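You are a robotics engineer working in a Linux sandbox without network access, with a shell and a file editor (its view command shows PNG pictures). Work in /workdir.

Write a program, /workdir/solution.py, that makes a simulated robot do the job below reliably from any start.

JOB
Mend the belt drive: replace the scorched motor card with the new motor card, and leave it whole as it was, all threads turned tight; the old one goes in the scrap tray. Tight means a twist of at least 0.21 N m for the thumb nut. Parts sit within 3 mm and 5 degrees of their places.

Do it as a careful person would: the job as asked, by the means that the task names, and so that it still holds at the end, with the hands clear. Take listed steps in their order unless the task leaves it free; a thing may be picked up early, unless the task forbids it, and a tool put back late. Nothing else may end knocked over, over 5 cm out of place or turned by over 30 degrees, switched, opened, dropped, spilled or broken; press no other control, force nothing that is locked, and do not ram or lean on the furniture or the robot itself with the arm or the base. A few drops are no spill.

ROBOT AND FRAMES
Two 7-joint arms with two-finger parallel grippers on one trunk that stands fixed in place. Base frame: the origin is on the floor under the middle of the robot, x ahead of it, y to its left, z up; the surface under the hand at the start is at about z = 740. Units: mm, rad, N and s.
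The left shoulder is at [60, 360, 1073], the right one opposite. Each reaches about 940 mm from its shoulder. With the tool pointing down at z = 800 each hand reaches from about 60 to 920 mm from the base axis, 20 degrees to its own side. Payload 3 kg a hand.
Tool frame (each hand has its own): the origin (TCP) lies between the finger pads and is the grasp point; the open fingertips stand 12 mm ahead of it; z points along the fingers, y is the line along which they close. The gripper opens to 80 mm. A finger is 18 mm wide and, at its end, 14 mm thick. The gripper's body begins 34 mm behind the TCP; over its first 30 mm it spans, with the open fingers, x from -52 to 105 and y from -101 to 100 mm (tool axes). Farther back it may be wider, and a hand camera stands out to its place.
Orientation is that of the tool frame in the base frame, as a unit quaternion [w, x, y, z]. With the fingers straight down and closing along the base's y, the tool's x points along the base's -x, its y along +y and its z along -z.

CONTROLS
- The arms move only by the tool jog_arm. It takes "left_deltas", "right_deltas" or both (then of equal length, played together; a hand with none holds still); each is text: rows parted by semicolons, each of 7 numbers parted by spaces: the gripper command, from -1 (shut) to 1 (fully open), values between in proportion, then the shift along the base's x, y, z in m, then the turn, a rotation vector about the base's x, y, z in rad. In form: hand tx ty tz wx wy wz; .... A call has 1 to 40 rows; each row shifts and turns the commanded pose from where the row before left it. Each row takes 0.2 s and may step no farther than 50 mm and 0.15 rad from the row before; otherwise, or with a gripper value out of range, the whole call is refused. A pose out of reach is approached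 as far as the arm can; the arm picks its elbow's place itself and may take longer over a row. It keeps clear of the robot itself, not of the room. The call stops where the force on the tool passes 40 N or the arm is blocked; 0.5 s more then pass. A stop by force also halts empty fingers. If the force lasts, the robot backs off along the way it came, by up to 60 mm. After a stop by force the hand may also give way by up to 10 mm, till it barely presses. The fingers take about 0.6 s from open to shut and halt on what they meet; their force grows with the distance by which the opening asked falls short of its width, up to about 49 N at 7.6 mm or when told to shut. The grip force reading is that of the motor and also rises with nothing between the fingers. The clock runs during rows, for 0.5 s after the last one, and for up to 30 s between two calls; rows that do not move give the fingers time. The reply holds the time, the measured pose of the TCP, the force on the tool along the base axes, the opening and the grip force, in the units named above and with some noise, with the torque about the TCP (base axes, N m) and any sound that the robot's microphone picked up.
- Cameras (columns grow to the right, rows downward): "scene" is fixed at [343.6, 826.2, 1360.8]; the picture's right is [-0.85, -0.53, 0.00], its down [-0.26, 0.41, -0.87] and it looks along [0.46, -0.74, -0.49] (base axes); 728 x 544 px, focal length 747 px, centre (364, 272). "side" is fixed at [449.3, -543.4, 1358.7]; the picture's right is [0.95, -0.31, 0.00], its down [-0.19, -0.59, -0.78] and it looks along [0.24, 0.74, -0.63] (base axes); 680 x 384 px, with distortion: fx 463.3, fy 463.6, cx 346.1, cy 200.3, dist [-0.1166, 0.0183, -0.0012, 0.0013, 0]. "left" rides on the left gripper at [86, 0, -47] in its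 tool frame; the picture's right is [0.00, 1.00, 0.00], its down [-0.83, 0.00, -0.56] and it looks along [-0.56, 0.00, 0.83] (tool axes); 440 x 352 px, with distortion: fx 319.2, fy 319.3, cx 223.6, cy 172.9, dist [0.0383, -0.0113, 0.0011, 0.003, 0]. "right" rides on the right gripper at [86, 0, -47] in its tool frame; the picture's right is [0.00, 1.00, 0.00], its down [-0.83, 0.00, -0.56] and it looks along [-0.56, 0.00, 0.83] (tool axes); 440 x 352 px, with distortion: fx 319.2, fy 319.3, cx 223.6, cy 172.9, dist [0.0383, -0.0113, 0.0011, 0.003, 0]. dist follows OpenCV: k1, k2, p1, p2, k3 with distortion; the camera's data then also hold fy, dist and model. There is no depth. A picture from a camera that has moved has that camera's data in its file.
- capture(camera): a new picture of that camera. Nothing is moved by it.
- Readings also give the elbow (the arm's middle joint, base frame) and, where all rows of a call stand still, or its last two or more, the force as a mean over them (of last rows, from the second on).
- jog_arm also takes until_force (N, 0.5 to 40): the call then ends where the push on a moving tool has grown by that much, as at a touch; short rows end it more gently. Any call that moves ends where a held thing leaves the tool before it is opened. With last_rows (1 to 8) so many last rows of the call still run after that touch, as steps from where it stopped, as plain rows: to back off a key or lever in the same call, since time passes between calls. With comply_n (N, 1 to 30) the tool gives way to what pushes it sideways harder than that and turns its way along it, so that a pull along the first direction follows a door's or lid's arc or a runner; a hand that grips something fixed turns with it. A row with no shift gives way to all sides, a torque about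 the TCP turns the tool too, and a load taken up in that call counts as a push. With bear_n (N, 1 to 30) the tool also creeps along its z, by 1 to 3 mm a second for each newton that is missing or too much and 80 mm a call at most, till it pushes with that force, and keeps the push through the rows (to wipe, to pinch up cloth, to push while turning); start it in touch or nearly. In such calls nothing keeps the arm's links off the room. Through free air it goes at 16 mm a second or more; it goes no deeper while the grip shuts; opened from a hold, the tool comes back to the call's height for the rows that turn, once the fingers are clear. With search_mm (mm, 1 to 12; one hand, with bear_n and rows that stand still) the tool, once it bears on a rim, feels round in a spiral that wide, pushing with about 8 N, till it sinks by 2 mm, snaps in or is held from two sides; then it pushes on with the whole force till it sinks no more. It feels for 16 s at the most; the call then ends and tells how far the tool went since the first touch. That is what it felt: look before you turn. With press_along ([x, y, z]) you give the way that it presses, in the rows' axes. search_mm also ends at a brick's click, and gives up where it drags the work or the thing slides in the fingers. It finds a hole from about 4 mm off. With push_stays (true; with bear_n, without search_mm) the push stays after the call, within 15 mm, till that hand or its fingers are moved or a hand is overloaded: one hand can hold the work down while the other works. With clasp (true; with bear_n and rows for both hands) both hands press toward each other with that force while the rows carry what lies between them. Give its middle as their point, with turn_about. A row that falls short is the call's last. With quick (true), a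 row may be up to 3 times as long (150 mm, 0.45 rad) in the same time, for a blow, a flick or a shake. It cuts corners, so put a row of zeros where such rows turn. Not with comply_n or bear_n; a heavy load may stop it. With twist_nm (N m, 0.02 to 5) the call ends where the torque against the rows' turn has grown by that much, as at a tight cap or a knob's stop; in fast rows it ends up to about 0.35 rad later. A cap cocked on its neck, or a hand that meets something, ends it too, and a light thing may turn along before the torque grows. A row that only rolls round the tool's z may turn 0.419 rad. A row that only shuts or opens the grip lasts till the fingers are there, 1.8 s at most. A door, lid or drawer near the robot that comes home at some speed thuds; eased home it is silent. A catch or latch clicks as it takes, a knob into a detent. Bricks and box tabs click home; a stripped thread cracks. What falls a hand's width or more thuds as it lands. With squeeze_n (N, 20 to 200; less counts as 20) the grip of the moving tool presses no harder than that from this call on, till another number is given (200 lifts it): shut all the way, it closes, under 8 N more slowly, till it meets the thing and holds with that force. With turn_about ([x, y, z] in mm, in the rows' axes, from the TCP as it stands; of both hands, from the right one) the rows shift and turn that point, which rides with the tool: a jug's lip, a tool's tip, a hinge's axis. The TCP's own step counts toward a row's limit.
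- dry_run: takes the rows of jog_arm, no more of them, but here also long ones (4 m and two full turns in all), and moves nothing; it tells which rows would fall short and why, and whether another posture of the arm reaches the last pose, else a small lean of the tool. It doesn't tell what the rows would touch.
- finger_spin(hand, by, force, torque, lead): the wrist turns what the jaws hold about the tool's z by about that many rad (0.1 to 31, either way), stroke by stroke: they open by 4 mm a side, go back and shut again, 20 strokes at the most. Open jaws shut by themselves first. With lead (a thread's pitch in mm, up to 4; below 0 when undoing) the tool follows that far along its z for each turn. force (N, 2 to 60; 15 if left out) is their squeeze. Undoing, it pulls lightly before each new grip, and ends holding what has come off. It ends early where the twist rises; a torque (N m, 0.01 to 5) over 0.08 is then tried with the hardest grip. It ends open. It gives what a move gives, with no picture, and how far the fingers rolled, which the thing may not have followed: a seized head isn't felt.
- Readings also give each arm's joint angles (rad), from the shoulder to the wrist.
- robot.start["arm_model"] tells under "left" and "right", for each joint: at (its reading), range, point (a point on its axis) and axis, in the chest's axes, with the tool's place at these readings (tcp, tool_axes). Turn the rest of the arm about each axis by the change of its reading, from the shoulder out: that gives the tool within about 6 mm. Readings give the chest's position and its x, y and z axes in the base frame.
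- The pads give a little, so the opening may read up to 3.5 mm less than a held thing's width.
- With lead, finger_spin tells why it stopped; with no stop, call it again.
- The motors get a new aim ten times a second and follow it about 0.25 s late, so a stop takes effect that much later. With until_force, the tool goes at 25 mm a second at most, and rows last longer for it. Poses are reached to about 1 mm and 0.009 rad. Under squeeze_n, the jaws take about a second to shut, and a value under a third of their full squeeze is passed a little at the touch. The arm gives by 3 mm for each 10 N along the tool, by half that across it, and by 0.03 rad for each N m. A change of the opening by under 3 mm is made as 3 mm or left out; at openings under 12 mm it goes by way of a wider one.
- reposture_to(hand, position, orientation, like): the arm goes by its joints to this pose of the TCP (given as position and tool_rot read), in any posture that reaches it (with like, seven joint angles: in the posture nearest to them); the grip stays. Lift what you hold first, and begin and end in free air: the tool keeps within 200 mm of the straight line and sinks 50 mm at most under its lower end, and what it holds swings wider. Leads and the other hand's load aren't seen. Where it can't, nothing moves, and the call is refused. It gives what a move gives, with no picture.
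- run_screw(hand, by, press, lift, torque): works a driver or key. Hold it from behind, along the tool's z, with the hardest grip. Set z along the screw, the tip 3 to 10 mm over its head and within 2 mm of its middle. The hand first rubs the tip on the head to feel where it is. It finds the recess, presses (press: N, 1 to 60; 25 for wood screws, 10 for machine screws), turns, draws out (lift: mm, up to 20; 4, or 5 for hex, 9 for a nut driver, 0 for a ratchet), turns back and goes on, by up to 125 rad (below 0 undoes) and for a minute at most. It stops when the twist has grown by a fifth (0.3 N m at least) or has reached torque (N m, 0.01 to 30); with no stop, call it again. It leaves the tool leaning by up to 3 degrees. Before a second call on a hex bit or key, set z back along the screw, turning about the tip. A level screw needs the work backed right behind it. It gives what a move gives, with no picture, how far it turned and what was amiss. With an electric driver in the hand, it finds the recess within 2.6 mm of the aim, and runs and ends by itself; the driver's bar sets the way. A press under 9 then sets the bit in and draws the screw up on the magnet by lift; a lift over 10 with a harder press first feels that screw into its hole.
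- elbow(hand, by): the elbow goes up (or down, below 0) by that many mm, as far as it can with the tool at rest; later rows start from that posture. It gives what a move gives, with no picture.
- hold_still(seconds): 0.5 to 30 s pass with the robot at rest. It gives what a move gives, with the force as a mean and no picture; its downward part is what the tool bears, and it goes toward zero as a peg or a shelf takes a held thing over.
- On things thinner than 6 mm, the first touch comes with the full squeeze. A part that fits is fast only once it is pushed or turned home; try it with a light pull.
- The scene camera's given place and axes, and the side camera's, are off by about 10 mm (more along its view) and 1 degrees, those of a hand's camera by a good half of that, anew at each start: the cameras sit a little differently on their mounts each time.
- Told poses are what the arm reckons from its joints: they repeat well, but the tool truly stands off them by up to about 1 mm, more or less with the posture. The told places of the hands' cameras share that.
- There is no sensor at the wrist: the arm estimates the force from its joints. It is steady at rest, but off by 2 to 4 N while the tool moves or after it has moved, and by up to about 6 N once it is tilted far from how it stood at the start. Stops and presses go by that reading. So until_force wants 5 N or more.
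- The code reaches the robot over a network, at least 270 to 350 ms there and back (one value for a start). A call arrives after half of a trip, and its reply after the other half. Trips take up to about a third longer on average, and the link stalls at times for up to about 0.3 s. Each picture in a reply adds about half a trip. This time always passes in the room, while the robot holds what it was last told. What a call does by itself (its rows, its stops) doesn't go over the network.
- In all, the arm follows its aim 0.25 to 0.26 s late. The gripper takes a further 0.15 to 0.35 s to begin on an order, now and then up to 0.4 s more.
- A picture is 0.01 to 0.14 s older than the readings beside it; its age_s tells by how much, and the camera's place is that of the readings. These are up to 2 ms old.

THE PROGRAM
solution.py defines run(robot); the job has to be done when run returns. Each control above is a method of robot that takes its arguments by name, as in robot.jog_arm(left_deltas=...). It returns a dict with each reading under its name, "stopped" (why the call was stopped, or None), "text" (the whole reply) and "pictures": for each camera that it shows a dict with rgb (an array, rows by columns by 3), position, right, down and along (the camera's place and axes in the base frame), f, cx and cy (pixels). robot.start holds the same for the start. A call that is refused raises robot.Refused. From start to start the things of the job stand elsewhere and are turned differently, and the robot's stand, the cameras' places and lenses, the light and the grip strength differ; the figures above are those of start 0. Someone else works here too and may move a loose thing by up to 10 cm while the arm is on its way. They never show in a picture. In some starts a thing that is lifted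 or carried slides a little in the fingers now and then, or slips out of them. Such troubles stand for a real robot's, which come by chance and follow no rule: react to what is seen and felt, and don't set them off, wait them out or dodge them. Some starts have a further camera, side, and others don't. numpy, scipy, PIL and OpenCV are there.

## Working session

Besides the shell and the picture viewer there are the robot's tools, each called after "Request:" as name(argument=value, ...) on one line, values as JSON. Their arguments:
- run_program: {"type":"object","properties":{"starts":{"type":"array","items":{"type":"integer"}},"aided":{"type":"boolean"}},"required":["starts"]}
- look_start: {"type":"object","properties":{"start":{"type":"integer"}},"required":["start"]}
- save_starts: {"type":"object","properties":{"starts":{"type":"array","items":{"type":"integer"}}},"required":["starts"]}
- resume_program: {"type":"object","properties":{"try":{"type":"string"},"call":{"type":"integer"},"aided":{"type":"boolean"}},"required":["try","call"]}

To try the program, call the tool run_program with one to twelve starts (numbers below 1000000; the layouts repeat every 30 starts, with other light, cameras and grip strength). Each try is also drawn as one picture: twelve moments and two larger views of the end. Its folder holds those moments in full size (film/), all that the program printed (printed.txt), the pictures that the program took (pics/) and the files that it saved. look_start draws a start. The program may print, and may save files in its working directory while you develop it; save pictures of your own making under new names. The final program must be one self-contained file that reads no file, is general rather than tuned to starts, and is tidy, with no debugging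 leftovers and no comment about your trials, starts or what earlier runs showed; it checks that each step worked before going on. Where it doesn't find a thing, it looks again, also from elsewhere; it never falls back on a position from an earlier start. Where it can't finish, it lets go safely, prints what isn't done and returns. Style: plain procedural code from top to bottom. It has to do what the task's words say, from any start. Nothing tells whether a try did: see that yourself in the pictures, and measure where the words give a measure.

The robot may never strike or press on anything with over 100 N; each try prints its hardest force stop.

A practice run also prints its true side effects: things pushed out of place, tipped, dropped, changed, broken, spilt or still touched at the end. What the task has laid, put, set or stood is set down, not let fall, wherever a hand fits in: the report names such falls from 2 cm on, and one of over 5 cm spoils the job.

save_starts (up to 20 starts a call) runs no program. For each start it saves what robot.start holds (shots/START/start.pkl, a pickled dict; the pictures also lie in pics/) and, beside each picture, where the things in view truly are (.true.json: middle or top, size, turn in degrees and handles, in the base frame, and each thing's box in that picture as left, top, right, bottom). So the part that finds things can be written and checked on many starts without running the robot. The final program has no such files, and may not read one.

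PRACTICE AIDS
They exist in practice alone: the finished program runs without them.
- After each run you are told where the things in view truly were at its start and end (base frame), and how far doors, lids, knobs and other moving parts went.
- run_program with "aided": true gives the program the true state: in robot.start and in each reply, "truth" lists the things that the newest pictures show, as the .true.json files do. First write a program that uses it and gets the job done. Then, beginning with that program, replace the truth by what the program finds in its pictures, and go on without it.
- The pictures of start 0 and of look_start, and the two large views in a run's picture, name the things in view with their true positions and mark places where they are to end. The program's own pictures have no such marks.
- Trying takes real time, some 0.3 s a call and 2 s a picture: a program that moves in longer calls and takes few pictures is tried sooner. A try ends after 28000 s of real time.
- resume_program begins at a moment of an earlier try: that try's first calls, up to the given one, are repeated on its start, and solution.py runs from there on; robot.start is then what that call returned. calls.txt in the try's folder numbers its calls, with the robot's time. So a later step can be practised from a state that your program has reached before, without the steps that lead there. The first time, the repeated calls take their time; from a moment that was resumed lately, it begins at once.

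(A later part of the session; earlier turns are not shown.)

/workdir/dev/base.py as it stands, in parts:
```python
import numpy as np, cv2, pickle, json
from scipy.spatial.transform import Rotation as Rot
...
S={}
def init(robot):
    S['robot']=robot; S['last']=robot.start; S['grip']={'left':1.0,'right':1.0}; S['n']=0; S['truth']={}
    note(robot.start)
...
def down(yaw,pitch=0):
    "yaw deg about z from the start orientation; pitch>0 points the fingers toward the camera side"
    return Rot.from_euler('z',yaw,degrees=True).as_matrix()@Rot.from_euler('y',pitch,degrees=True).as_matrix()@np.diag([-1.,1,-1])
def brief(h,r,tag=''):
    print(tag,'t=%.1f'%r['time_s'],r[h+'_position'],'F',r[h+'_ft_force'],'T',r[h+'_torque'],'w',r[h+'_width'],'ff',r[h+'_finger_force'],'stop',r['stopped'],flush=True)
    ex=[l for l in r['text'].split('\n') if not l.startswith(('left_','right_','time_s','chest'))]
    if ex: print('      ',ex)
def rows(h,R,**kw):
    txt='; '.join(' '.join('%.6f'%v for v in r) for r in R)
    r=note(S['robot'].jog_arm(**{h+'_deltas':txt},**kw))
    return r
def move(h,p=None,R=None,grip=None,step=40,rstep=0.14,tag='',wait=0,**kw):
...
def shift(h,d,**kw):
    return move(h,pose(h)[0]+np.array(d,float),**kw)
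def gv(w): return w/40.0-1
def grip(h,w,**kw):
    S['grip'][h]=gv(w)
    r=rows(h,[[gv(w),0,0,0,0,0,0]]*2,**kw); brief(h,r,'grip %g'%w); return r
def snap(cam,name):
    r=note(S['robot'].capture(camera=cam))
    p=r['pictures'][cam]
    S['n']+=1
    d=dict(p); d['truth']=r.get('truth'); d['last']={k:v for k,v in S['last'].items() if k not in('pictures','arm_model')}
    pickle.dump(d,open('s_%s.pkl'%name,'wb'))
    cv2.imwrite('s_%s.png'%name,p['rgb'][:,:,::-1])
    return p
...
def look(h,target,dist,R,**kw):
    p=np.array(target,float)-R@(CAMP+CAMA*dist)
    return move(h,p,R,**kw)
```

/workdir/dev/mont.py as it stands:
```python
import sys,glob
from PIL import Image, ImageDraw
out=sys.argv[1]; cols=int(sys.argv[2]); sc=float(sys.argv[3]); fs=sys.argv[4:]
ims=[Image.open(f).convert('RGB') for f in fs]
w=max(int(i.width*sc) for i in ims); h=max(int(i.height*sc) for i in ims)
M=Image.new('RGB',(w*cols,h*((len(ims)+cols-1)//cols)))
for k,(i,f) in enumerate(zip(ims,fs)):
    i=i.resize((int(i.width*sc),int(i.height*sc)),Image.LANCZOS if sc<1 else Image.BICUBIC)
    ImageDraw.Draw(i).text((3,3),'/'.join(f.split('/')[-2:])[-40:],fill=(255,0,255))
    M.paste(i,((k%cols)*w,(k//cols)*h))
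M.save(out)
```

View /workdir/v/a.png

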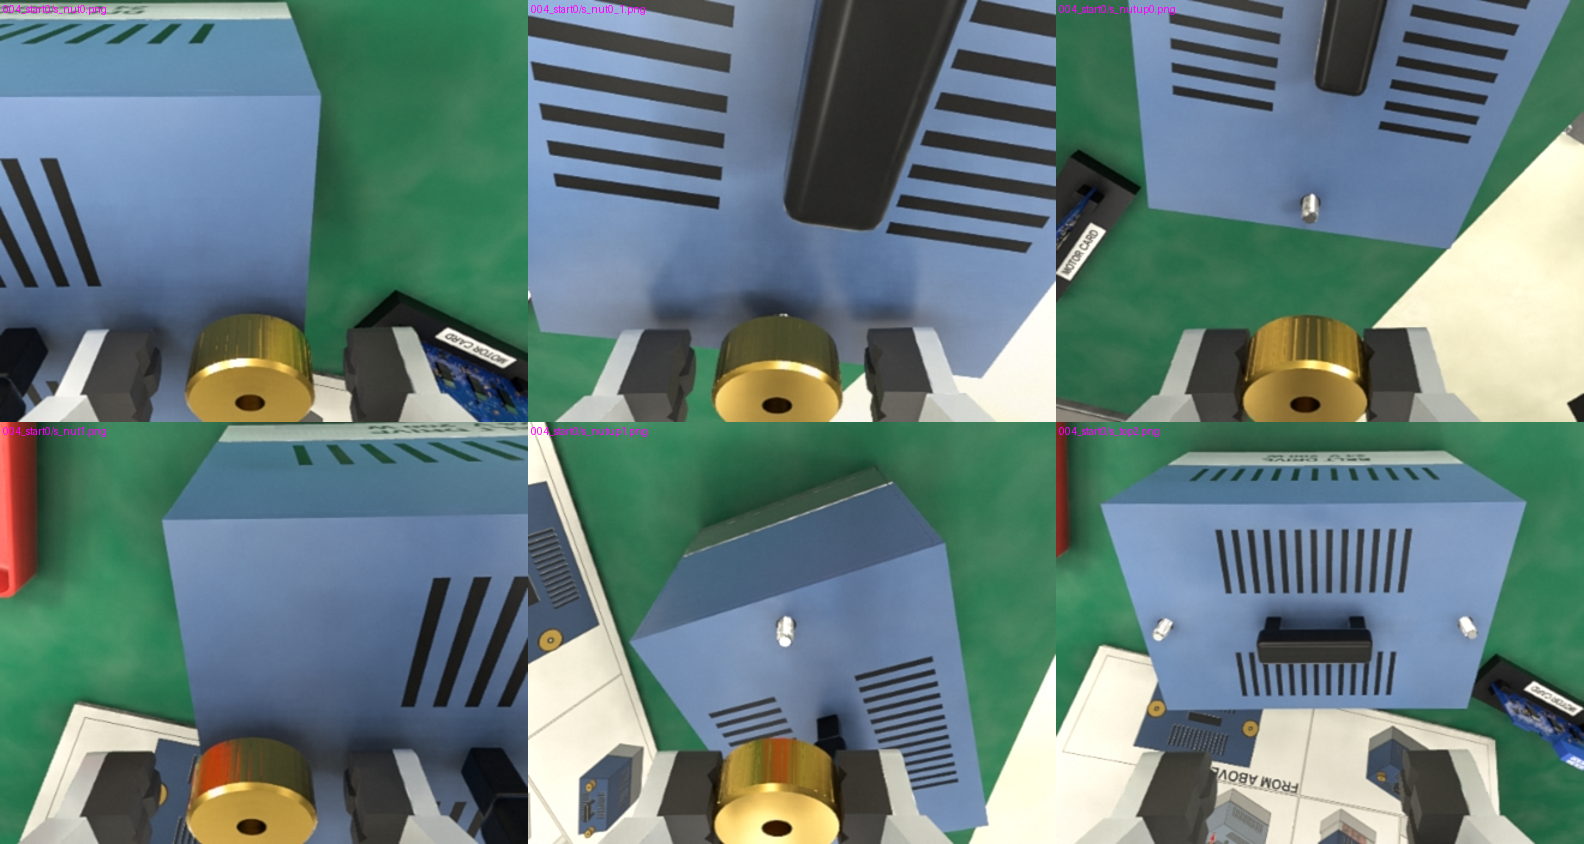

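```bash
cd /workdir; python3 - <<'E'
import re
s=open('dev/base.py').read()
s=s.replace("import numpy as np, cv2, pickle, json","import numpy as np, cv2, pickle, json, time\nT0=time.time()")
s=s.replace("""    print(tag,'t=%.1f'%r['time_s'],r[h+'_position'],'F',r[h+'_ft_force'],'T',r[h+'_torque'],'w',r[h+'_width'],'ff',r[h+'_finger_force'],'stop',r['stopped'],flush=True)
    ex=[l for l in r['text'].split('\\n') if not l.startswith(('left_','right_','time_s','chest'))]
    if ex: print('      ',ex)""","""    ex=[l[:110] for l in r['text'].split('\\n') if not l.startswith(('left_','right_','time_s','chest','left joints','right joints'))]
    print(tag,'t=%.1f/%.0f'%(r['time_s'],time.time()-T0),r[h+'_position'],'F',r[h+'_ft_force'],'T',r[h+'_torque'],'w',r[h+'_width'],'ff',r[h+'_finger_force'],'j7 %.2f'%r[h+'_joint angles'][6],ex or '',flush=True)""")
s+='''
def T(name): return S['truth'][name][-1]
def showtruth(r):
    for t in r['truth']: print('   TRUE',t)
'''
open('dev/base.py','w').write(s)
E
cat > dev/e1.py <<'E'
def j7(h): return S['last'][h+'_joint angles'][6]
def roll_rows(g,a,dz=0):
    n=int(np.ceil(abs(a)/0.41))
    return [[g,0,0,dz/n/1000,0,0,a/n]]*n
def run(robot):
    init(robot)
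    h='left'
    c=np.array(T('drive chassis')['centre'][:2]); yaw=T('drive chassis')['yaw']
    nuts=[np.array(t['centre'][:2]) for t in S['truth']['thumb nut'][:2]]
    move(h,[*c,950],down(yaw),grip=gv(40))
    move(h,[*c,888],step=20); snap(h,'handle')
    grip(h,0)
    r=rows(h,[[-1,0,0,0,0,0,0]]*3); brief(h,r,'still')
    shift(h,[0,0,15],step=5,wait=3); snap(h,'lifted'); showtruth(S['robot'].capture(camera='scene'))
    move(h,[*c,887],step=5)
    grip(h,40); move(h,[*c,950])
    for k,(n,park) in enumerate(zip(nuts,[[600,350],[600,410]])):
        move(h,[*n,950],down(0),grip=gv(42))
        move(h,[*n,884],step=25)
        r=rows(h,roll_rows(gv(42),-3.3-j7(h))); brief(h,r,'wind')
        for i in range(12):
            r=rows(h,[[-1,0,0,0,0,0,0]]+roll_rows(-1,5.2,0.83)); brief(h,r,'stroke%d'%i)
            if i>=6:
                r=rows(h,[[-1,0,0,0.004,0,0,0]]+[[-1,0,0,0,0,0,0]]*2); brief(h,r,'pull')
                if r[h+'_ft_force'][2]>-7: break
                r=rows(h,[[-1,0,0,-0.004,0,0,0]]+[[gv(38),0,0,0,0,0,0]]+roll_rows(gv(38),-5.2)); brief(h,r,'back')
            else:
                r=rows(h,[[gv(38),0,0,0,0,0,0]]+roll_rows(gv(38),-5.2)); brief(h,r,'back')
        S['grip'][h]=-1
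        shift(h,[0,0,50],step=15)
        snap(h,'nutup%d'%k)
        move(h,[*park,940],down(0))
        move(h,[*park,762])
        move(h,[*park,745],until_force=8)
        grip(h,46)
        move(h,[*park,950])
    move(h,[*c,950],down(yaw),grip=gv(40))
    move(h,[*c,888],step=20)
    grip(h,0)
    shift(h,[0,0,20],step=7,wait=3); snap(h,'cover0')
    shift(h,[0,0,100],step=20,wait=3); snap(h,'cover1'); showtruth(S['robot'].capture(camera='scene'))
    move(h,[640,600,1010],down(-90))
    move(h,[640,600,850])
    move(h,[640,600,830],until_force=8)
    grip(h,40); move(h,[640,600,980])
    look(h,[*c,850],200,down(yaw+90,0),grip=1); snap(h,'in0'); showtruth(S['robot'].capture(camera='left'))
    look(h,[*c,850],200,down(yaw,0)); snap(h,'in1')
    look(h,[*c,830],200,down(yaw+90,-25)); snap(h,'in2')
E
cat dev/base.py dev/e1.py > solution.py
```

```text
(no output)
```

Request:
run_program(starts=[0,9], aided=true)

```text
start 0: the program ran to its end; ended at 224 s after 85 calls; force stops 0; side effects: none; picture: runs/005_start0/film.png
truly, at the start (base frame, mm): drive chassis middle [739.0, 178.0, 810.0], turned -71.0 degrees; drive cover middle [739.0, 178.0, 842.0], turned -71.0 degrees; motor card middle [836.0, 451.0, 781.0], turned -102.0 degrees; thumb nut middle [714.0, 251.0, 878.0], turned -71.0 degrees; thumb nut middle [764.0, 106.0, 878.0], turned -71.0 degrees; scrap top [757.0, -99.0, 744.0], turned -90.0 degrees; scrap tray middle [757.0, -99.0, 752.0], turned -90.0 degrees
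truly, at the end (base frame, mm): drive chassis middle [739.0, 178.0, 810.0], turned -71.0 degrees; card comb middle [726.0, 218.0, 814.0], turned -71.0 degrees; card comb middle [753.0, 138.0, 814.0], turned -71.0 degrees; fan plate middle [739.0, 178.0, 842.0], turned -71.0 degrees; air filter middle [739.0, 178.0, 856.0], turned -71.0 degrees; drive cover middle [641.0, 599.0, 794.0], turned -90.0 degrees; motor card middle [836.0, 451.0, 781.0], turned -102.0 degrees; brake card middle [711.0, 168.0, 791.0], turned -71.0 degrees; thumb nut middle [600.0, 350.0, 748.0], turned 50.0 degrees; thumb nut middle [600.0, 410.0, 748.0], turned 72.0 degrees; scrap top [757.0, -99.0, 744.0], turned -90.0 degrees; scrap tray middle [757.0, -99.0, 752.0], turned -90.0 degrees; leaflet middle [997.0, 231.0, 873.0], turned -90.0 degrees; card holder middle [836.0, 451.0, 752.0], turned -102.0 degrees
0.22, -0.16, 0.01] w 13.8 ff 48.9 j7 -2.03 
 t=208.1/341 [640.5, 599.8, 840.8] F [-1.4, -0.4, -7.3] T [-0.16, -0.09, 0.0] w 13.8 ff 49.4 j7 -2.03 ['stopped in row 1 (left hand): the force on the tool changed by as much as was asked; the commanded pose now li']
grip 40 t=209.8/342 [640.6, 599.7, 840.7] F [-0.4, 0.5, -3.5] T [-0.24, 0.0, -0.01] w 40.0 ff 0.1 j7 -2.03 
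 t=211.5/343 [639.6, 599.8, 979.6] F [0.0, -0.2, -4.4] T [-0.06, 0.07, 0.03] w 40.0 ff 0.0 j7 -2.00 
 t=215.6/347 [714.0, 169.7, 968.4] F [0.2, -0.1, -3.2] T [0.03, 0.01, -0.1] w 79.9 ff 0.1 j7 0.55 
   TRUE {'name': 'drive chassis', 'centre': [739.0, 178.0, 810.0], 'size': [180.0, 122.0, 141.0], 'yaw': -71.0, 'tilt': 0, 'foot_top_z': [740.0, 881.0]}
   TRUE {'name': 'fan plate', 'centre': [739.0, 178.0, 842.0], 'size': [170.0, 100.0, 21.0], 'yaw': -71.0, 'tilt': 0, 'foot_top_z': [832.0, 853.0]}
   TRUE {'name': 'air filter', 'centre': [739.0, 178.0, 856.0], 'size': [58.0, 58.0, 14.0], 'yaw': -71.0, 'tilt': 0, 'foot_top_z': [849.0, 863.0]}
   TRUE {'name': 'drive cover', 'centre': [641.0, 599.0, 794.0], 'size': [180.0, 122.0, 108.0], 'yaw': -90.0, 'tilt': 0, 'foot_top_z': [740.0, 848.0]}
   TRUE {'name': 'motor card', 'centre': [836.0, 451.0, 781.0], 'size': [138.0, 10.0, 72.0], 'yaw': -102.0, 'tilt': 0, 'foot_top_z': [745.0, 817.0]}
   TRUE {'name': 'brake card', 'centre': [711.0, 168.0, 791.0], 'size': [138.0, 10.0, 72.0], 'yaw': -71.0, 'tilt': 0, 'foot_top_z': [755.0, 827.0]}
   TRUE {'name': 'thumb nut', 'centre': [600.0, 350.0, 748.0], 'size': [28.0, 28.0, 17.0], 'yaw': 50.0, 'tilt': 0, 'foot_top_z': [740.0, 757.0]}
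   TRUE {'name': 'thumb nut', 'centre': [600.0, 410.0, 748.0], 'size': [28.0, 28.0, 17.0], 'yaw': 72.0, 'tilt': 0, 'foot_top_z': [740.0, 757.0]}
   TRUE {'name': 'scrap', 'top': [757.0, -99.0, 744.0], 'size': [184.0, 114.0], 'yaw': -90.0}
   TRUE {'name': 'leaflet', 'centre': [997.0, 231.0, 873.0], 'size': [420.0, 193.0, 265.0], 'yaw': -90.0, 'tilt': 0, 'foot_top_z': [740.0, 1005.0]}
   TRUE {'name': 'scrap tray', 'centre': [757.0, -99.0, 752.0], 'size': [190.0, 120.0, 25.0], 'yaw': -90.0, 'tilt': 0, 'foot_top_z': [740.0, 765.0]}
   TRUE {'name': 'card holder', 'centre': [836.0, 451.0, 752.0], 'size': [160.0, 48.0, 24.0], 'yaw': -102.0, 'tilt': 0, 'foot_top_z': [740.0, 764.0]}
 t=220.0/351 [730.4, 203.9, 969.1] F [0.4, -0.5, -3.0] T [-0.08, -0.03, -0.12] w 79.9 ff 0.1 j7 -1.00 
 t=223.8/355 [669.8, 153.6, 925.5] F [-0.2, 0.3, -4.1] T [-0.07, -0.15, 0.02] w 79.9 ff 0.1 j7 1.00

start 9: the program ran to its end; ended at 229 s after 85 calls; force stops 0; side effects: none; picture: runs/005_start9/film.png
truly, at the start (base frame, mm): drive chassis middle [702.0, 152.0, 810.0], turned -103.0 degrees; drive cover middle [702.0, 152.0, 842.0], turned -103.0 degrees; motor card middle [823.0, 434.0, 781.0], turned -59.0 degrees; thumb nut middle [720.0, 227.0, 878.0], turned -103.0 degrees; thumb nut middle [685.0, 77.0, 878.0], turned -103.0 degrees; scrap top [775.0, -97.0, 744.0], turned -112.0 degrees; scrap tray middle [775.0, -97.0, 752.0], turned -112.0 degrees
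truly, at the end (base frame, mm): drive chassis middle [701.0, 154.0, 810.0], turned -103.0 degrees; card comb middle [711.0, 194.0, 814.0], turned -103.0 degrees; card comb middle [692.0, 112.0, 814.0], turned -103.0 degrees; fan plate middle [701.0, 153.0, 842.0], turned -103.0 degrees; air filter middle [701.0, 152.0, 856.0], turned -103.0 degrees; drive cover middle [640.0, 601.0, 794.0], turned -90.0 degrees; motor card middle [823.0, 434.0, 781.0], turned -59.0 degrees; brake card middle [672.0, 160.0, 791.0], turned -103.0 degrees; thumb nut middle [601.0, 350.0, 748.0], turned 15.0 degrees; thumb nut middle [601.0, 410.0, 748.0], turned 43.0 degrees; scrap top [775.0, -97.0, 744.0], turned -112.0 degrees; scrap tray middle [775.0, -97.0, 752.0], turned -112.0 degrees; card holder middle [823.0, 434.0, 752.0], turned -59.0 degrees; leaflet middle [1067.0, 133.0, 873.0], turned -106.0 degrees
 F [-3.5, -0.1, 0.5] T [-0.02, -0.47, 0.07] w 40.0 ff 0.1 j7 -1.96 
 t=216.0/353 [639.1, 600.7, 979.4] F [-2.0, 1.1, -0.5] T [-0.06, -0.26, 0.01] w 40.0 ff 0.0 j7 -1.96 
 t=219.3/356 [677.1, 157.7, 968.8] F [-0.1, 2.0, -1.2] T [-0.39, -0.13, 0.21] w 79.9 ff 0.1 j7 0.13 
   TRUE {'name': 'drive chassis', 'centre': [701.0, 154.0, 810.0], 'size': [180.0, 122.0, 141.0], 'yaw': -103.0, 'tilt': 0, 'foot_top_z': [740.0, 881.0]}
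   TRUE {'name': 'card comb', 'centre': [711.0, 194.0, 814.0], 'size': [14.0, 84.0, 19.0], 'yaw': -103.0, 'tilt': 0, 'foot_top_z': [804.0, 823.0]}
   TRUE {'name': 'card comb', 'centre': [692.0, 112.0, 814.0], 'size': [14.0, 84.0, 19.0], 'yaw': -103.0, 'tilt': 0, 'foot_top_z': [804.0, 823.0]}
   TRUE {'name': 'fan plate', 'centre': [701.0, 153.0, 842.0], 'size': [170.0, 100.0, 21.0], 'yaw': -103.0, 'tilt': 0, 'foot_top_z': [832.0, 853.0]}
   TRUE {'name': 'air filter', 'centre': [701.0, 152.0, 856.0], 'size': [58.0, 58.0, 14.0], 'yaw': -103.0, 'tilt': 0, 'foot_top_z': [849.0, 863.0]}
   TRUE {'name': 'drive cover', 'centre': [640.0, 601.0, 794.0], 'size': [180.0, 122.0, 108.0], 'yaw': -90.0, 'tilt': 0, 'foot_top_z': [740.0, 848.0]}
   TRUE {'name': 'motor card', 'centre': [823.0, 434.0, 781.0], 'size': [138.0, 10.0, 72.0], 'yaw': -59.0, 'tilt': 0, 'foot_top_z': [745.0, 817.0]}
   TRUE {'name': 'brake card', 'centre': [672.0, 160.0, 791.0], 'size': [138.0, 10.0, 72.0], 'yaw': -103.0, 'tilt': 0, 'foot_top_z': [755.0, 827.0]}
   TRUE {'name': 'thumb nut', 'centre': [601.0, 350.0, 748.0], 'size': [28.0, 28.0, 17.0], 'yaw': 15.0, 'tilt': 0, 'foot_top_z': [740.0, 757.0]}
   TRUE {'name': 'thumb nut', 'centre': [601.0, 410.0, 748.0], 'size': [28.0, 28.0, 17.0], 'yaw': 43.0, 'tilt': 0, 'foot_top_z': [740.0, 757.0]}
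   TRUE {'name': 'scrap', 'top': [775.0, -97.0, 744.0], 'size': [184.0, 114.0], 'yaw': -112.0}
   TRUE {'name': 'scrap tray', 'centre': [775.0, -97.0, 752.0], 'size': [190.0, 120.0, 25.0], 'yaw': -112.0, 'tilt': 0, 'foot_top_z': [740.0, 765.0]}
   TRUE {'name': 'card holder', 'centre': [823.0, 434.0, 752.0], 'size': [160.0, 48.0, 24.0], 'yaw': -59.0, 'tilt': 0, 'foot_top_z': [740.0, 764.0]}
   TRUE {'name': 'leaflet', 'centre': [1067.0, 133.0, 873.0], 'size': [420.0, 193.0, 265.0], 'yaw': -106.0, 'tilt': 0, 'foot_top_z': [740.0, 1005.0]}
 t=223.9/361 [708.0, 178.6, 968.4] F [-0.3, -1.5, -2.0] T [0.05, -0.11, 0.02] w 79.9 ff 0.1 j7 -1.41 
 t=228.0/365 [630.3, 167.9, 926.9] F [0.0, 0.5, -0.4] T [-0.06, -0.15, 0.09] w 79.9 ff 0.0 j7 0.24
```

```bash
cd /workdir; ls runs
```

```text
003_start0
004_start0
005_start0
005_start9
```

```bash
cd /workdir; cut -c1-150 runs/005_start0/printed.txt | grep -v TRUE | head -38;  grep TRUE runs/005_start0/printed.txt | head -2; python3 dev/mont.py v/a.png 2 1.7 runs/005_start0/s_{cover1,in0,in1,in2}.png
```

```text
 t=2.8/2 [738.8, 177.8, 949.7] F [0.1, 1.0, -0.9] T [-0.09, 0.13, 0.08] w 40.0 ff 0.1 j7 -0.92 
 t=4.5/3 [739.9, 178.2, 888.6] F [0.1, 0.2, -2.8] T [-0.05, 0.02, -0.01] w 40.0 ff 0.1 j7 -0.91 
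grip 0 t=6.8/8 [739.5, 178.0, 888.5] F [-0.2, 0.2, -2.4] T [-0.04, 0.02, -0.02] w 13.8 ff 48.6 j7 -0.91 
still t=8.2/13 [739.5, 178.0, 888.5] F [-0.6, 0.4, -1.9] T [-0.17, 0.1, -0.14] w 13.8 ff 49.0 j7 -0.91 
 t=10.3/20 [739.0, 178.8, 891.8] F [0.2, -0.7, -31.6] T [-0.14, 0.13, -0.14] w 13.8 ff 49.2 j7 -0.91 
 t=12.6/29 [739.7, 177.6, 888.6] F [1.2, 0.3, -29.8] T [-0.33, 0.1, -0.01] w 13.8 ff 49.2 j7 -0.91 
grip 40 t=15.1/35 [740.0, 177.6, 888.8] F [-1.1, 1.0, -1.5] T [-0.24, -0.17, 0.03] w 40.0 ff 0.0 j7 -0.91 
 t=16.5/36 [738.3, 178.6, 959.3] F [0.0, -0.2, -2.4] T [0.13, 0.07, -0.06] w 40.0 ff 0.1 j7 -0.92 
 t=19.1/38 [714.0, 249.8, 951.5] F [0.2, -0.3, -1.8] T [0.0, 0.07, 0.05] w 42.9 ff 0.1 j7 0.16 
 t=20.6/39 [714.2, 250.7, 884.0] F [-0.6, 0.4, -1.7] T [0.03, -0.1, -0.07] w 42.9 ff 0.0 j7 0.15 
wind t=23.4/41 [714.6, 251.2, 883.5] F [1.1, 1.5, -3.6] T [-0.26, 0.14, 0.05] w 42.9 ff 0.0 j7 -3.01 
stroke0 t=28.2/54 [714.4, 250.8, 884.0] F [-0.5, -0.1, -4.1] T [-0.1, -0.1, -0.05] w 27.0 ff 48.7 j7 1.77 
back t=32.8/59 [714.6, 251.0, 884.6] F [-0.7, 0.6, -2.8] T [-0.07, 0.01, 0.08] w 38.1 ff 0.1 j7 -3.01 
stroke1 t=37.4/72 [714.6, 251.1, 885.6] F [0.7, 0.1, -4.3] T [-0.1, 0.0, 0.05] w 27.0 ff 48.7 j7 1.77 
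back t=42.3/77 [714.8, 251.0, 885.8] F [-1.5, 0.6, -1.8] T [-0.03, -0.12, -0.07] w 38.1 ff 0.0 j7 -3.02 
stroke2 t=46.4/88 [714.5, 250.7, 886.3] F [1.8, -2.0, -3.5] T [-0.2, 0.17, -0.02] w 27.3 ff 49.1 j7 1.77 
back t=50.5/92 [714.4, 251.1, 887.5] F [-0.4, 0.7, -3.5] T [-0.16, -0.14, -0.01] w 38.1 ff 0.0 j7 -3.02 
stroke3 t=54.8/101 [714.6, 251.0, 888.3] F [0.0, 2.1, -2.0] T [-0.41, -0.03, -0.09] w 27.3 ff 48.2 j7 1.77 
back t=58.7/104 [714.4, 251.1, 889.2] F [1.0, -0.5, -2.2] T [0.08, 0.03, 0.02] w 38.1 ff 0.1 j7 -3.03 
stroke4 t=62.7/111 [714.6, 251.2, 889.7] F [1.2, 1.8, -2.5] T [-0.12, -0.06, 0.07] w 27.3 ff 48.8 j7 1.77 
back t=66.8/114 [714.6, 251.1, 889.4] F [-0.6, 0.9, -1.6] T [-0.11, -0.08, 0.02] w 38.3 ff 0.0 j7 -3.03 
stroke5 t=70.8/123 [714.5, 251.1, 890.4] F [-1.0, 0.6, -4.0] T [-0.1, 0.0, -0.08] w 27.3 ff 48.9 j7 1.77 
back t=74.9/127 [714.9, 250.5, 891.1] F [-0.1, 0.5, -2.6] T [-0.17, 0.06, 0.01] w 38.1 ff 0.0 j7 -3.02 
stroke6 t=79.7/138 [714.6, 251.0, 891.7] F [0.0, 0.5, -5.0] T [-0.31, -0.11, 0.03] w 27.0 ff 48.8 j7 1.76 
pull t=81.2/140 [714.6, 251.0, 891.8] F [2.2, 0.2, -13.3] T [-0.33, -0.19, 0.03] w 27.0 ff 48.9 j7 1.76 
back t=86.0/146 [713.6, 250.8, 892.6] F [-0.4, 1.2, -3.4] T [-0.16, 0.0, 0.2] w 38.1 ff 0.1 j7 -3.02 
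stroke7 t=90.0/153 [714.4, 251.0, 893.7] F [-0.4, 0.7, -4.7] T [-0.14, -0.09, 0.0] w 26.7 ff 49.1 j7 1.77 
pull t=91.5/156 [714.1, 250.7, 897.6] F [-0.8, 0.4, -4.1] T [-0.13, -0.12, -0.1] w 26.7 ff 49.9 j7 1.76 
 t=93.1/158 [713.9, 250.2, 948.3] F [-0.1, 0.0, -4.8] T [-0.01, 0.06, -0.23] w 26.7 ff 48.7 j7 1.78 
 t=97.2/163 [599.6, 351.0, 940.0] F [-0.6, 0.7, -2.7] T [-0.15, -0.08, -0.01] w 26.7 ff 49.0 j7 -0.01 
 t=99.2/166 [600.2, 349.6, 761.8] F [0.2, 0.9, -2.8] T [-0.32, 0.05, -0.05] w 26.7 ff 49.0 j7 -0.11 
 t=100.7/168 [600.5, 349.9, 757.0] F [0.2, 0.5, -1.9] T [-0.15, 0.11, 0.06] w 26.7 ff 49.3 j7 -0.11 ['stopped in row 1 (left hand): the force on the t
grip 46 t=102.3/169 [600.5, 349.9, 757.0] F [0.4, 0.3, -2.0] T [-0.17, 0.11, 0.05] w 45.6 ff 0.0 j7 -0.11 
 t=104.2/171 [599.6, 349.7, 949.4] F [-0.1, 0.1, -2.7] T [-0.16, 0.11, 0.1] w 45.6 ff 0.0 j7 -0.01 
 t=107.4/173 [763.9, 107.0, 951.7] F [-0.8, 0.6, -3.1] T [-0.11, -0.03, -0.04] w 41.6 ff 0.0 j7 0.32 
 t=109.7/175 [764.1, 105.5, 883.2] F [-1.2, -0.4, -2.4] T [0.0, -0.04, -0.08] w 41.6 ff 0.0 j7 0.32 
wind t=112.5/177 [764.1, 105.8, 883.4] F [-1.4, 0.4, -1.1] T [-0.23, -0.17, -0.01] w 41.6 ff 0.1 j7 -3.05 
stroke0 t=116.5/189 [764.3, 105.8, 884.2] F [3.1, 0.5, -2.6] T [-0.23, -0.07, -0.07] w 26.7 ff 49.0 j7 1.79 
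   TRUE {'name': 'drive chassis', 'centre': [739.0, 179.0, 814.0], 'size': [180.0, 122.0, 141.0], 'yaw': -71.0, 'tilt': 0, 'foot_top_z': [743.0, 885.0]}
   TRUE {'name': 'drive cover', 'centre': [739.0, 179.0, 845.0], 'size': [180.0, 122.0, 108.0], 'yaw': -71.0, 'tilt': 0, 'foot_top_z': [791.0, 900.0]}
```

View /workdir/v/a.png

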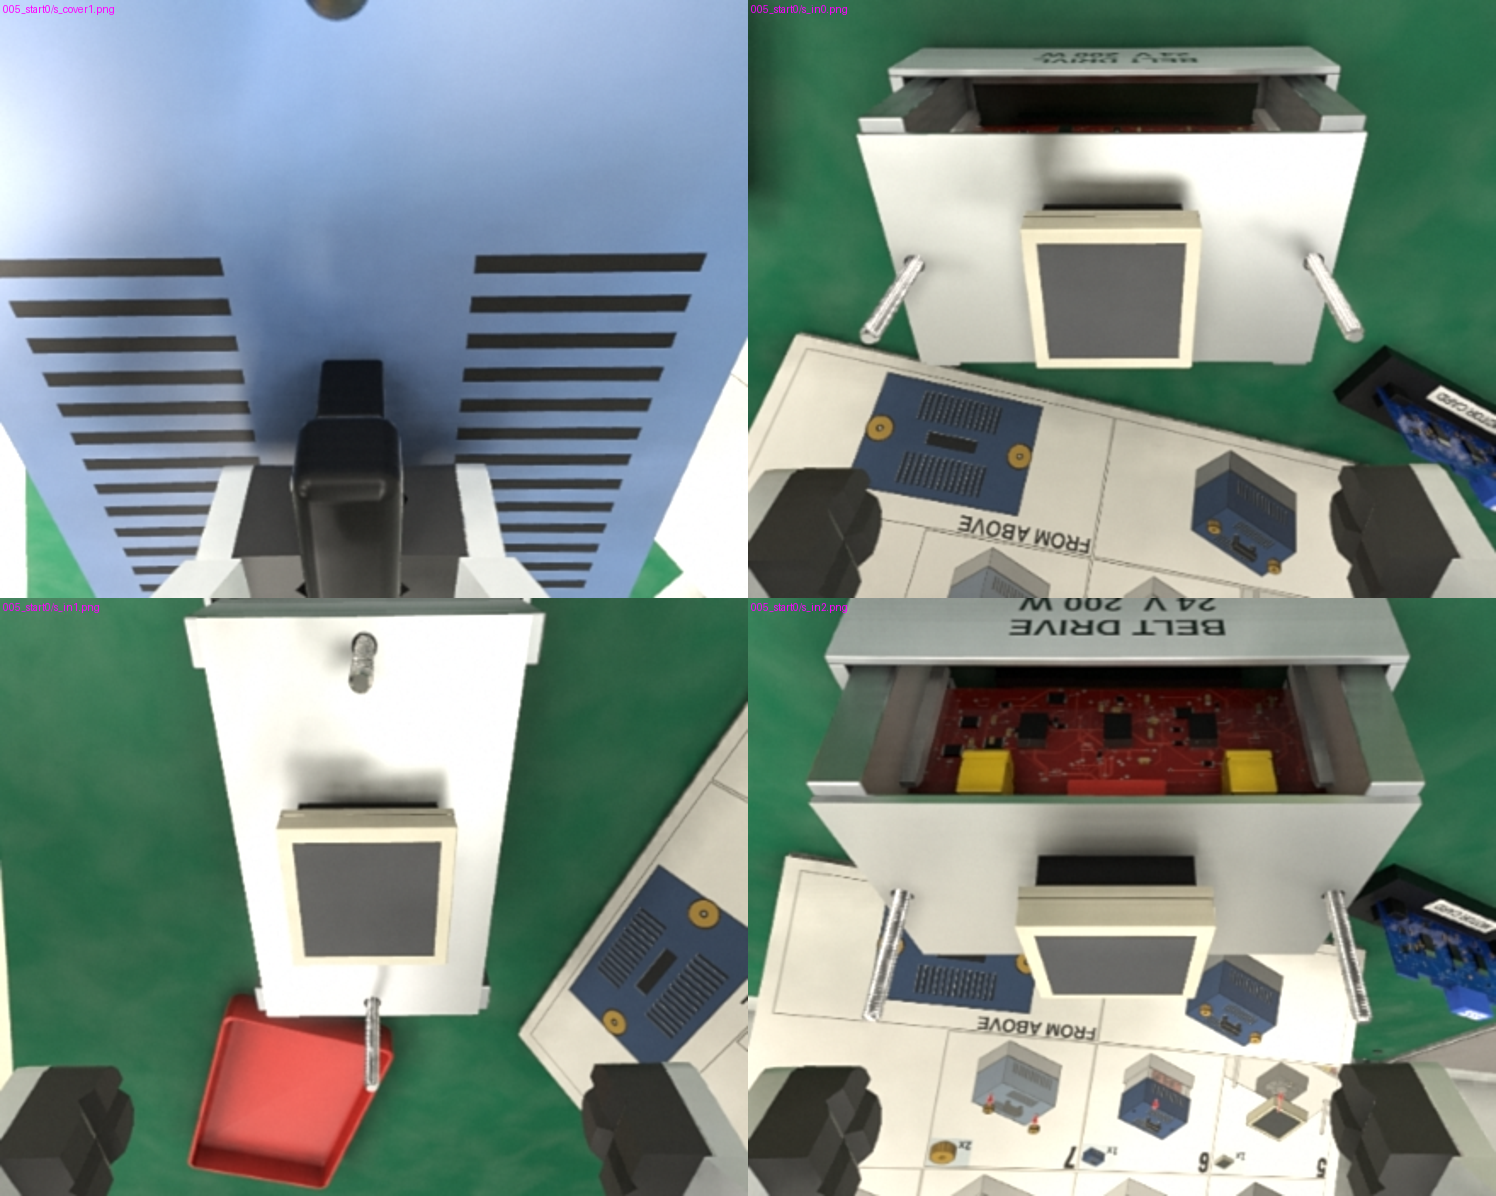

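```bash
cd /workdir; cat > dev/base.py <<'E'
import numpy as np, cv2, pickle, json, time
T0=time.time()
from scipy.spatial.transform import Rotation as Rot
np.set_printoptions(precision=2,suppress=True,linewidth=200)
S={}
def init(robot,grip=(1,1)):
    S['robot']=robot; S['last']=robot.start; S['grip']={'left':grip[0],'right':grip[1]}; S['n']=0; S['truth']={}
    if 'left_position' not in robot.start: S['last']=robot.hold_still(seconds=0.5)
    note(robot.start)
    S['cmd']={h:pose(h) for h in('left','right')}
def note(r):
    if 'left_position' in r: S['last']=r
    for t in r.get('truth',[]) or []:
        if isinstance(t,dict): S['truth'].setdefault(t['name'],[]).append(t)
    return r
def pose(h):
    r=S['last']; q=r[h+'_tool_rot']
    return np.array(r[h+'_position'],float), Rot.from_quat([q[1],q[2],q[3],q[0]]).as_matrix()
def down(yaw,pitch=0,roll=0):
    return Rot.from_euler('ZYX',[yaw,pitch,roll],degrees=True).as_matrix()@np.diag([-1.,1,-1])
def brief(h,r,tag=''):
    ex=[l[:130] for l in r['text'].split('\n') if not l.startswith(('left_','right_','time_s','chest','left joints','right joints'))]
    p,R=pose(h); c,C=S['cmd'][h]
    print(tag,'t=%.1f/%.0f'%(r['time_s'],time.time()-T0),r[h+'_position'],'e',np.round(p-c,1),np.round(np.degrees(Rot.from_matrix(R@C.T).as_rotvec()),1),'F',r[h+'_ft_force'],'T',r[h+'_torque'],'w',r[h+'_width'],'ff',r[h+'_finger_force'],'j7 %.2f'%r[h+'_joint angles'][6],ex or '',flush=True)
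def path(h,W,tag='',**kw):
    "W: list of (grip,p,R) one per row"
    while W:
        p,R=S['cmd'][h]; p0=p; L=[]
        for g,q,Q in W[:40]:
            d=np.round(q-p,1); w=np.round(Rot.from_matrix(Q@R.T).as_rotvec(),3)
            p=p+d; R=Rot.from_rotvec(w).as_matrix()@R
            L.append('%.3f %.4f %.4f %.4f %.3f %.3f %.3f'%(g,*(d/1000),*w))
        W=W[40:]
        r=note(S['robot'].jog_arm(**{h+'_deltas':'; '.join(L)},**kw))
        S['cmd'][h]=(p,R); S['grip'][h]=g
        if r['stopped'] or 'bear_n' in kw or 'comply_n' in kw:
            S['cmd'][h]=pose(h); break
    brief(h,r,tag)
    return r
def move(h,p=None,R=None,grip=None,step=40,rstep=0.14,tag='',wait=0,**kw):
    p0,R0=S['cmd'][h]
    g=S['grip'][h] if grip is None else grip
    d=np.zeros(3) if p is None else np.array(p,float)-p0
    w=np.zeros(3) if R is None else Rot.from_matrix(R@R0.T).as_rotvec()
    n=int(max(1,np.ceil(np.linalg.norm(d)/step),np.ceil(np.linalg.norm(w)/rstep)))
    W=[(g,p0+d*i/n,Rot.from_rotvec(w*i/n).as_matrix()@R0) for i in range(1,n+1)]
    return path(h,W+[W[-1]]*wait,tag,**kw)
def roll(h,a,dz=0,g=None,tag='roll',**kw):
    p0,R0=S['cmd'][h]; g=S['grip'][h] if g is None else g
    n=int(np.ceil(abs(a)/0.40))
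    W=[(g,p0+[0,0,dz*i/n],R0@Rot.from_rotvec([0,0,-a*i/n]).as_matrix()) for i in range(0 if g!=S['grip'][h] else 1,n+1)]
    return path(h,W,tag,**kw)
def shift(h,d,**kw):
    return move(h,S['cmd'][h][0]+np.array(d,float),**kw)
def gv(w): return w/40.0-1
def grip(h,w,**kw):
    return move(h,grip=gv(w),tag='grip %g'%w,**kw)
def snap(cam,name):
    r=note(S['robot'].capture(camera=cam))
    p=r['pictures'][cam]
    S['n']+=1
    d=dict(p); d['truth']=r.get('truth'); d['last']={k:v for k,v in S['last'].items() if k not in('pictures','arm_model')}; d['cmd']=dict(S['cmd'])
    pickle.dump(d,open('s_%s.pkl'%name,'wb'))
    cv2.imwrite('s_%s.png'%name,p['rgb'][:,:,::-1])
    return r
CAMP=np.array([86,0,-47.]); CAMA=np.array([-0.5633,0,0.8263])
def look(h,target,dist,R,**kw):
    p=np.array(target,float)-R@(CAMP+CAMA*dist)
    return move(h,p,R,**kw)
def T(name): return S['truth'][name][-1]
def showtruth(r,*names):
    for t in r['truth']:
        if not names or any(n in t['name'] for n in names): print('   TRUE',*t.values())
def j7(h): return S['last'][h+'_joint angles'][6]
def frame(c,yaw):
    R=Rot.from_euler('z',yaw,degrees=True).as_matrix(); c=np.array([c[0],c[1],0.])
    return lambda x,y,z: c+R@[x,y,z]
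E
cat > dev/e1.py <<'E'
def run(robot):
    init(robot)
    h='left'; yaw=-71; D=frame([739,178],yaw)
    move(h,D(0,0,930),down(yaw),grip=gv(76))
    move(h,D(0,0,857),step=20,until_force=10); snap(h,'filter')
    grip(h,0,squeeze_n=25)
    shift(h,[0,0,15],step=5,wait=3); showtruth(snap(h,'filter_up'),'filter','fan')
    shift(h,[0,0,60])
    move(h,[740,330,930],down(-90))
    move(h,[740,330,790])
    move(h,[740,330,745],until_force=8)
    grip(h,76); showtruth(snap(h,'filter_down'),'filter')
    move(h,[740,330,930])
    look(h,D(0,0,850),170,down(yaw+90,10)); snap(h,'fan0')
    look(h,D(0,0,840),170,down(yaw+90,-25)); snap(h,'fan1')
    move(h,D(0,0,930),down(yaw),grip=gv(70))
    move(h,D(0,0,849),step=20,until_force=10); snap(h,'fan')
    grip(h,0,squeeze_n=200)
    shift(h,[0,0,15],step=5,wait=3); showtruth(snap(h,'fan_up'),'fan')
    shift(h,[0,0,60],step=15); snap(h,'fan_up2')
    move(h,[610,0,930],down(-90))
    move(h,[610,0,790])
    move(h,[610,0,745],until_force=8)
    grip(h,70); showtruth(snap(h,'fan_down'),'fan')
    move(h,[610,0,950],grip=1)
    look(h,D(0,0,815),190,down(yaw+90,15)); showtruth(snap(h,'in0'))
    look(h,D(0,0,815),190,down(yaw+90,-20)); snap(h,'in1')
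    look(h,D(0,0,815),190,down(yaw+45,0)); snap(h,'in2')
    look(h,D(0,0,815),190,down(yaw,15)); snap(h,'in3')
    snap('scene','sc'); snap('side','sd')
    move(h,D(0,0,950),down(yaw),grip=gv(16))
    r=move(h,D(0,0,860),step=20)
    r=move(h,D(0,0,822),until_force=6,tag='probe card'); snap(h,'probe0');snap('scene','sc0'); snap('side','sd0')
    move(h,D(0,0,950))
    move(h,D(42,0,950),down(yaw+90),grip=gv(22))
    move(h,D(42,0,870),step=20)
    r=move(h,D(42,0,820),until_force=6,tag='probe comb'); snap(h,'probe1');snap('scene','sc1'); snap('side','sd1')
    move(h,D(42,0,950))
E
cat dev/base.py dev/e1.py > solution.py
```

```text
(no output)
```

Request:
resume_program(try="005_start0", call=84, aided=true)

```text
start 0: the program ran to its end; ended at 312 s after 55 calls; force stops 0; side effects: none; picture: runs/006_start0/film.png
truly, at the start (base frame, mm): drive chassis middle [739.0, 178.0, 810.0], turned -71.0 degrees; drive cover middle [739.0, 178.0, 842.0], turned -71.0 degrees; motor card middle [836.0, 451.0, 781.0], turned -102.0 degrees; thumb nut middle [714.0, 251.0, 878.0], turned -71.0 degrees; thumb nut middle [764.0, 106.0, 878.0], turned -71.0 degrees; scrap top [757.0, -99.0, 744.0], turned -90.0 degrees; scrap tray middle [757.0, -99.0, 752.0], turned -90.0 degrees
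truly, at the end (base frame, mm): drive chassis middle [739.0, 178.0, 810.0], turned -71.0 degrees; card comb middle [726.0, 218.0, 814.0], turned -71.0 degrees; card comb middle [753.0, 138.0, 814.0], turned -71.0 degrees; fan plate middle [610.0, -1.0, 750.0], turned -90.0 degrees; air filter middle [740.0, 329.0, 747.0], turned -90.0 degrees; drive cover middle [641.0, 599.0, 794.0], turned -90.0 degrees; speed card middle [768.0, 188.0, 791.0], turned -71.0 degrees; motor card middle [836.0, 451.0, 781.0], turned -102.0 degrees; brake card middle [711.0, 168.0, 791.0], turned -71.0 degrees; thumb nut middle [600.0, 350.0, 748.0], turned 50.0 degrees; thumb nut middle [600.0, 410.0, 748.0], turned 72.0 degrees; scorched motor card middle [739.0, 178.0, 791.0], turned -71.0 degrees; scrap top [757.0, -99.0, 744.0], turned -90.0 degrees; leaflet middle [997.0, 231.0, 873.0], turned -90.0 degrees; scrap tray middle [757.0, -99.0, 752.0], turned -90.0 degrees; card holder middle [836.0, 451.0, 752.0], turned -102.0 degrees
, 122.0, 108.0] -90.0 0 [740.0, 848.0]
   TRUE speed card [768.0, 188.0, 791.0] [138.0, 10.0, 72.0] -71.0 0 [755.0, 827.0]
   TRUE motor card [836.0, 451.0, 781.0] [138.0, 10.0, 72.0] -102.0 0 [745.0, 817.0]
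   TRUE brake card [711.0, 168.0, 791.0] [138.0, 10.0, 72.0] -71.0 0 [755.0, 827.0]
   TRUE thumb nut [600.0, 350.0, 748.0] [28.0, 28.0, 17.0] 50.0 0 [740.0, 757.0]
   TRUE thumb nut [600.0, 410.0, 748.0] [28.0, 28.0, 17.0] 72.0 0 [740.0, 757.0]
   TRUE scorched motor card [739.0, 178.0, 791.0] [138.0, 10.0, 72.0] -71.0 0 [755.0, 827.0]
   TRUE scrap [757.0, -99.0, 744.0] [184.0, 114.0] -90.0
   TRUE leaflet [997.0, 231.0, 873.0] [420.0, 193.0, 265.0] -90.0 0 [740.0, 1005.0]
   TRUE scrap tray [757.0, -99.0, 752.0] [190.0, 120.0, 25.0] -90.0 0 [740.0, 765.0]
   TRUE card holder [836.0, 451.0, 752.0] [160.0, 48.0, 24.0] -102.0 0 [740.0, 764.0]
 t=285.1/608 [684.4, 160.1, 911.5] e [-0.3  0.8  0.3] [ 0.1 -0.3 -0.2] F [-1.7, 0.3, -1.7] T [-0.18, -0.19, 0.01] w 79.7 ff 0.1 j7 0.93 
 t=288.0/612 [719.4, 187.6, 924.7] e [-0.7  0.4 -0.3] [-0.2 -0.3 -0.3] F [0.4, 1.8, -3.1] T [-0.26, 0.2, -0.06] w 79.7 ff 0.1 j7 -0.16 
 t=290.8/617 [741.8, 171.0, 926.4] e [ 0.1  0.7 -0.3] [-0.1  0.2 -0.3] F [-1.1, 1.3, -2.3] T [-0.28, -0.1, 0.01] w 79.7 ff 0.0 j7 -0.79 
 t=294.4/625 [739.1, 178.5, 950.0] e [0.1 0.5 0. ] [ 0.2 -0.1 -0.3] F [0.6, 0.5, -2.2] T [-0.1, 0.24, -0.06] w 15.9 ff 0.0 j7 -0.89 
 t=296.2/627 [738.6, 178.2, 860.3] e [-0.4  0.2  0.3] [ 0.2 -0.1 -0.3] F [-1.4, 1.2, -2.5] T [-0.14, -0.03, 0.0] w 15.9 ff 0.0 j7 -0.87 
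probe card t=298.8/630 [739.1, 178.9, 821.9] e [ 0.1  0.9 -0.1] [ 0.2 -0.1 -0.5] F [0.3, 1.0, -4.1] T [-0.16, 0.12, 0.08] w 15.9 ff 0.0 j7 -0.87 
 t=302.1/638 [738.4, 178.7, 950.1] e [-0.6  0.7  0.1] [-0.1  0.  -0.5] F [-1.0, -0.5, -4.1] T [-0.02, 0.07, -0.13] w 15.9 ff 0.1 j7 -0.90 
 t=305.6/644 [752.8, 139.1, 950.3] e [0.1 0.8 0.3] [ 0.  -0.1 -0.2] F [-2.9, 0.8, -3.9] T [-0.16, -0.29, 0.03] w 21.9 ff 0.1 j7 0.63 
 t=307.4/647 [752.6, 138.8, 870.3] e [-0.1  0.5  0.3] [ 0.  -0.1 -0.2] F [-1.7, -0.2, -2.4] T [-0.06, -0.11, 0.04] w 21.9 ff 0.1 j7 0.63 
probe comb t=309.1/649 [752.3, 139.4, 862.2] e [0. 0. 0.] [0. 0. 0.] F [-0.4, 1.7, -3.1] T [-0.11, -0.06, 0.08] w 21.6 ff 0.0 j7 0.63 ["stopped in row 1 (left hand): the force on the tool changed by as much as was asked; the commanded pose now lies on the row's line"]
 t=312.2/658 [752.5, 138.3, 949.8] e [-0.2  0.  -0.2] [ 0.1  0.  -0.1] F [0.4, -1.4, -2.6] T [0.19, 0.06, 0.01] w 21.9 ff 0.0 j7 0.63
```

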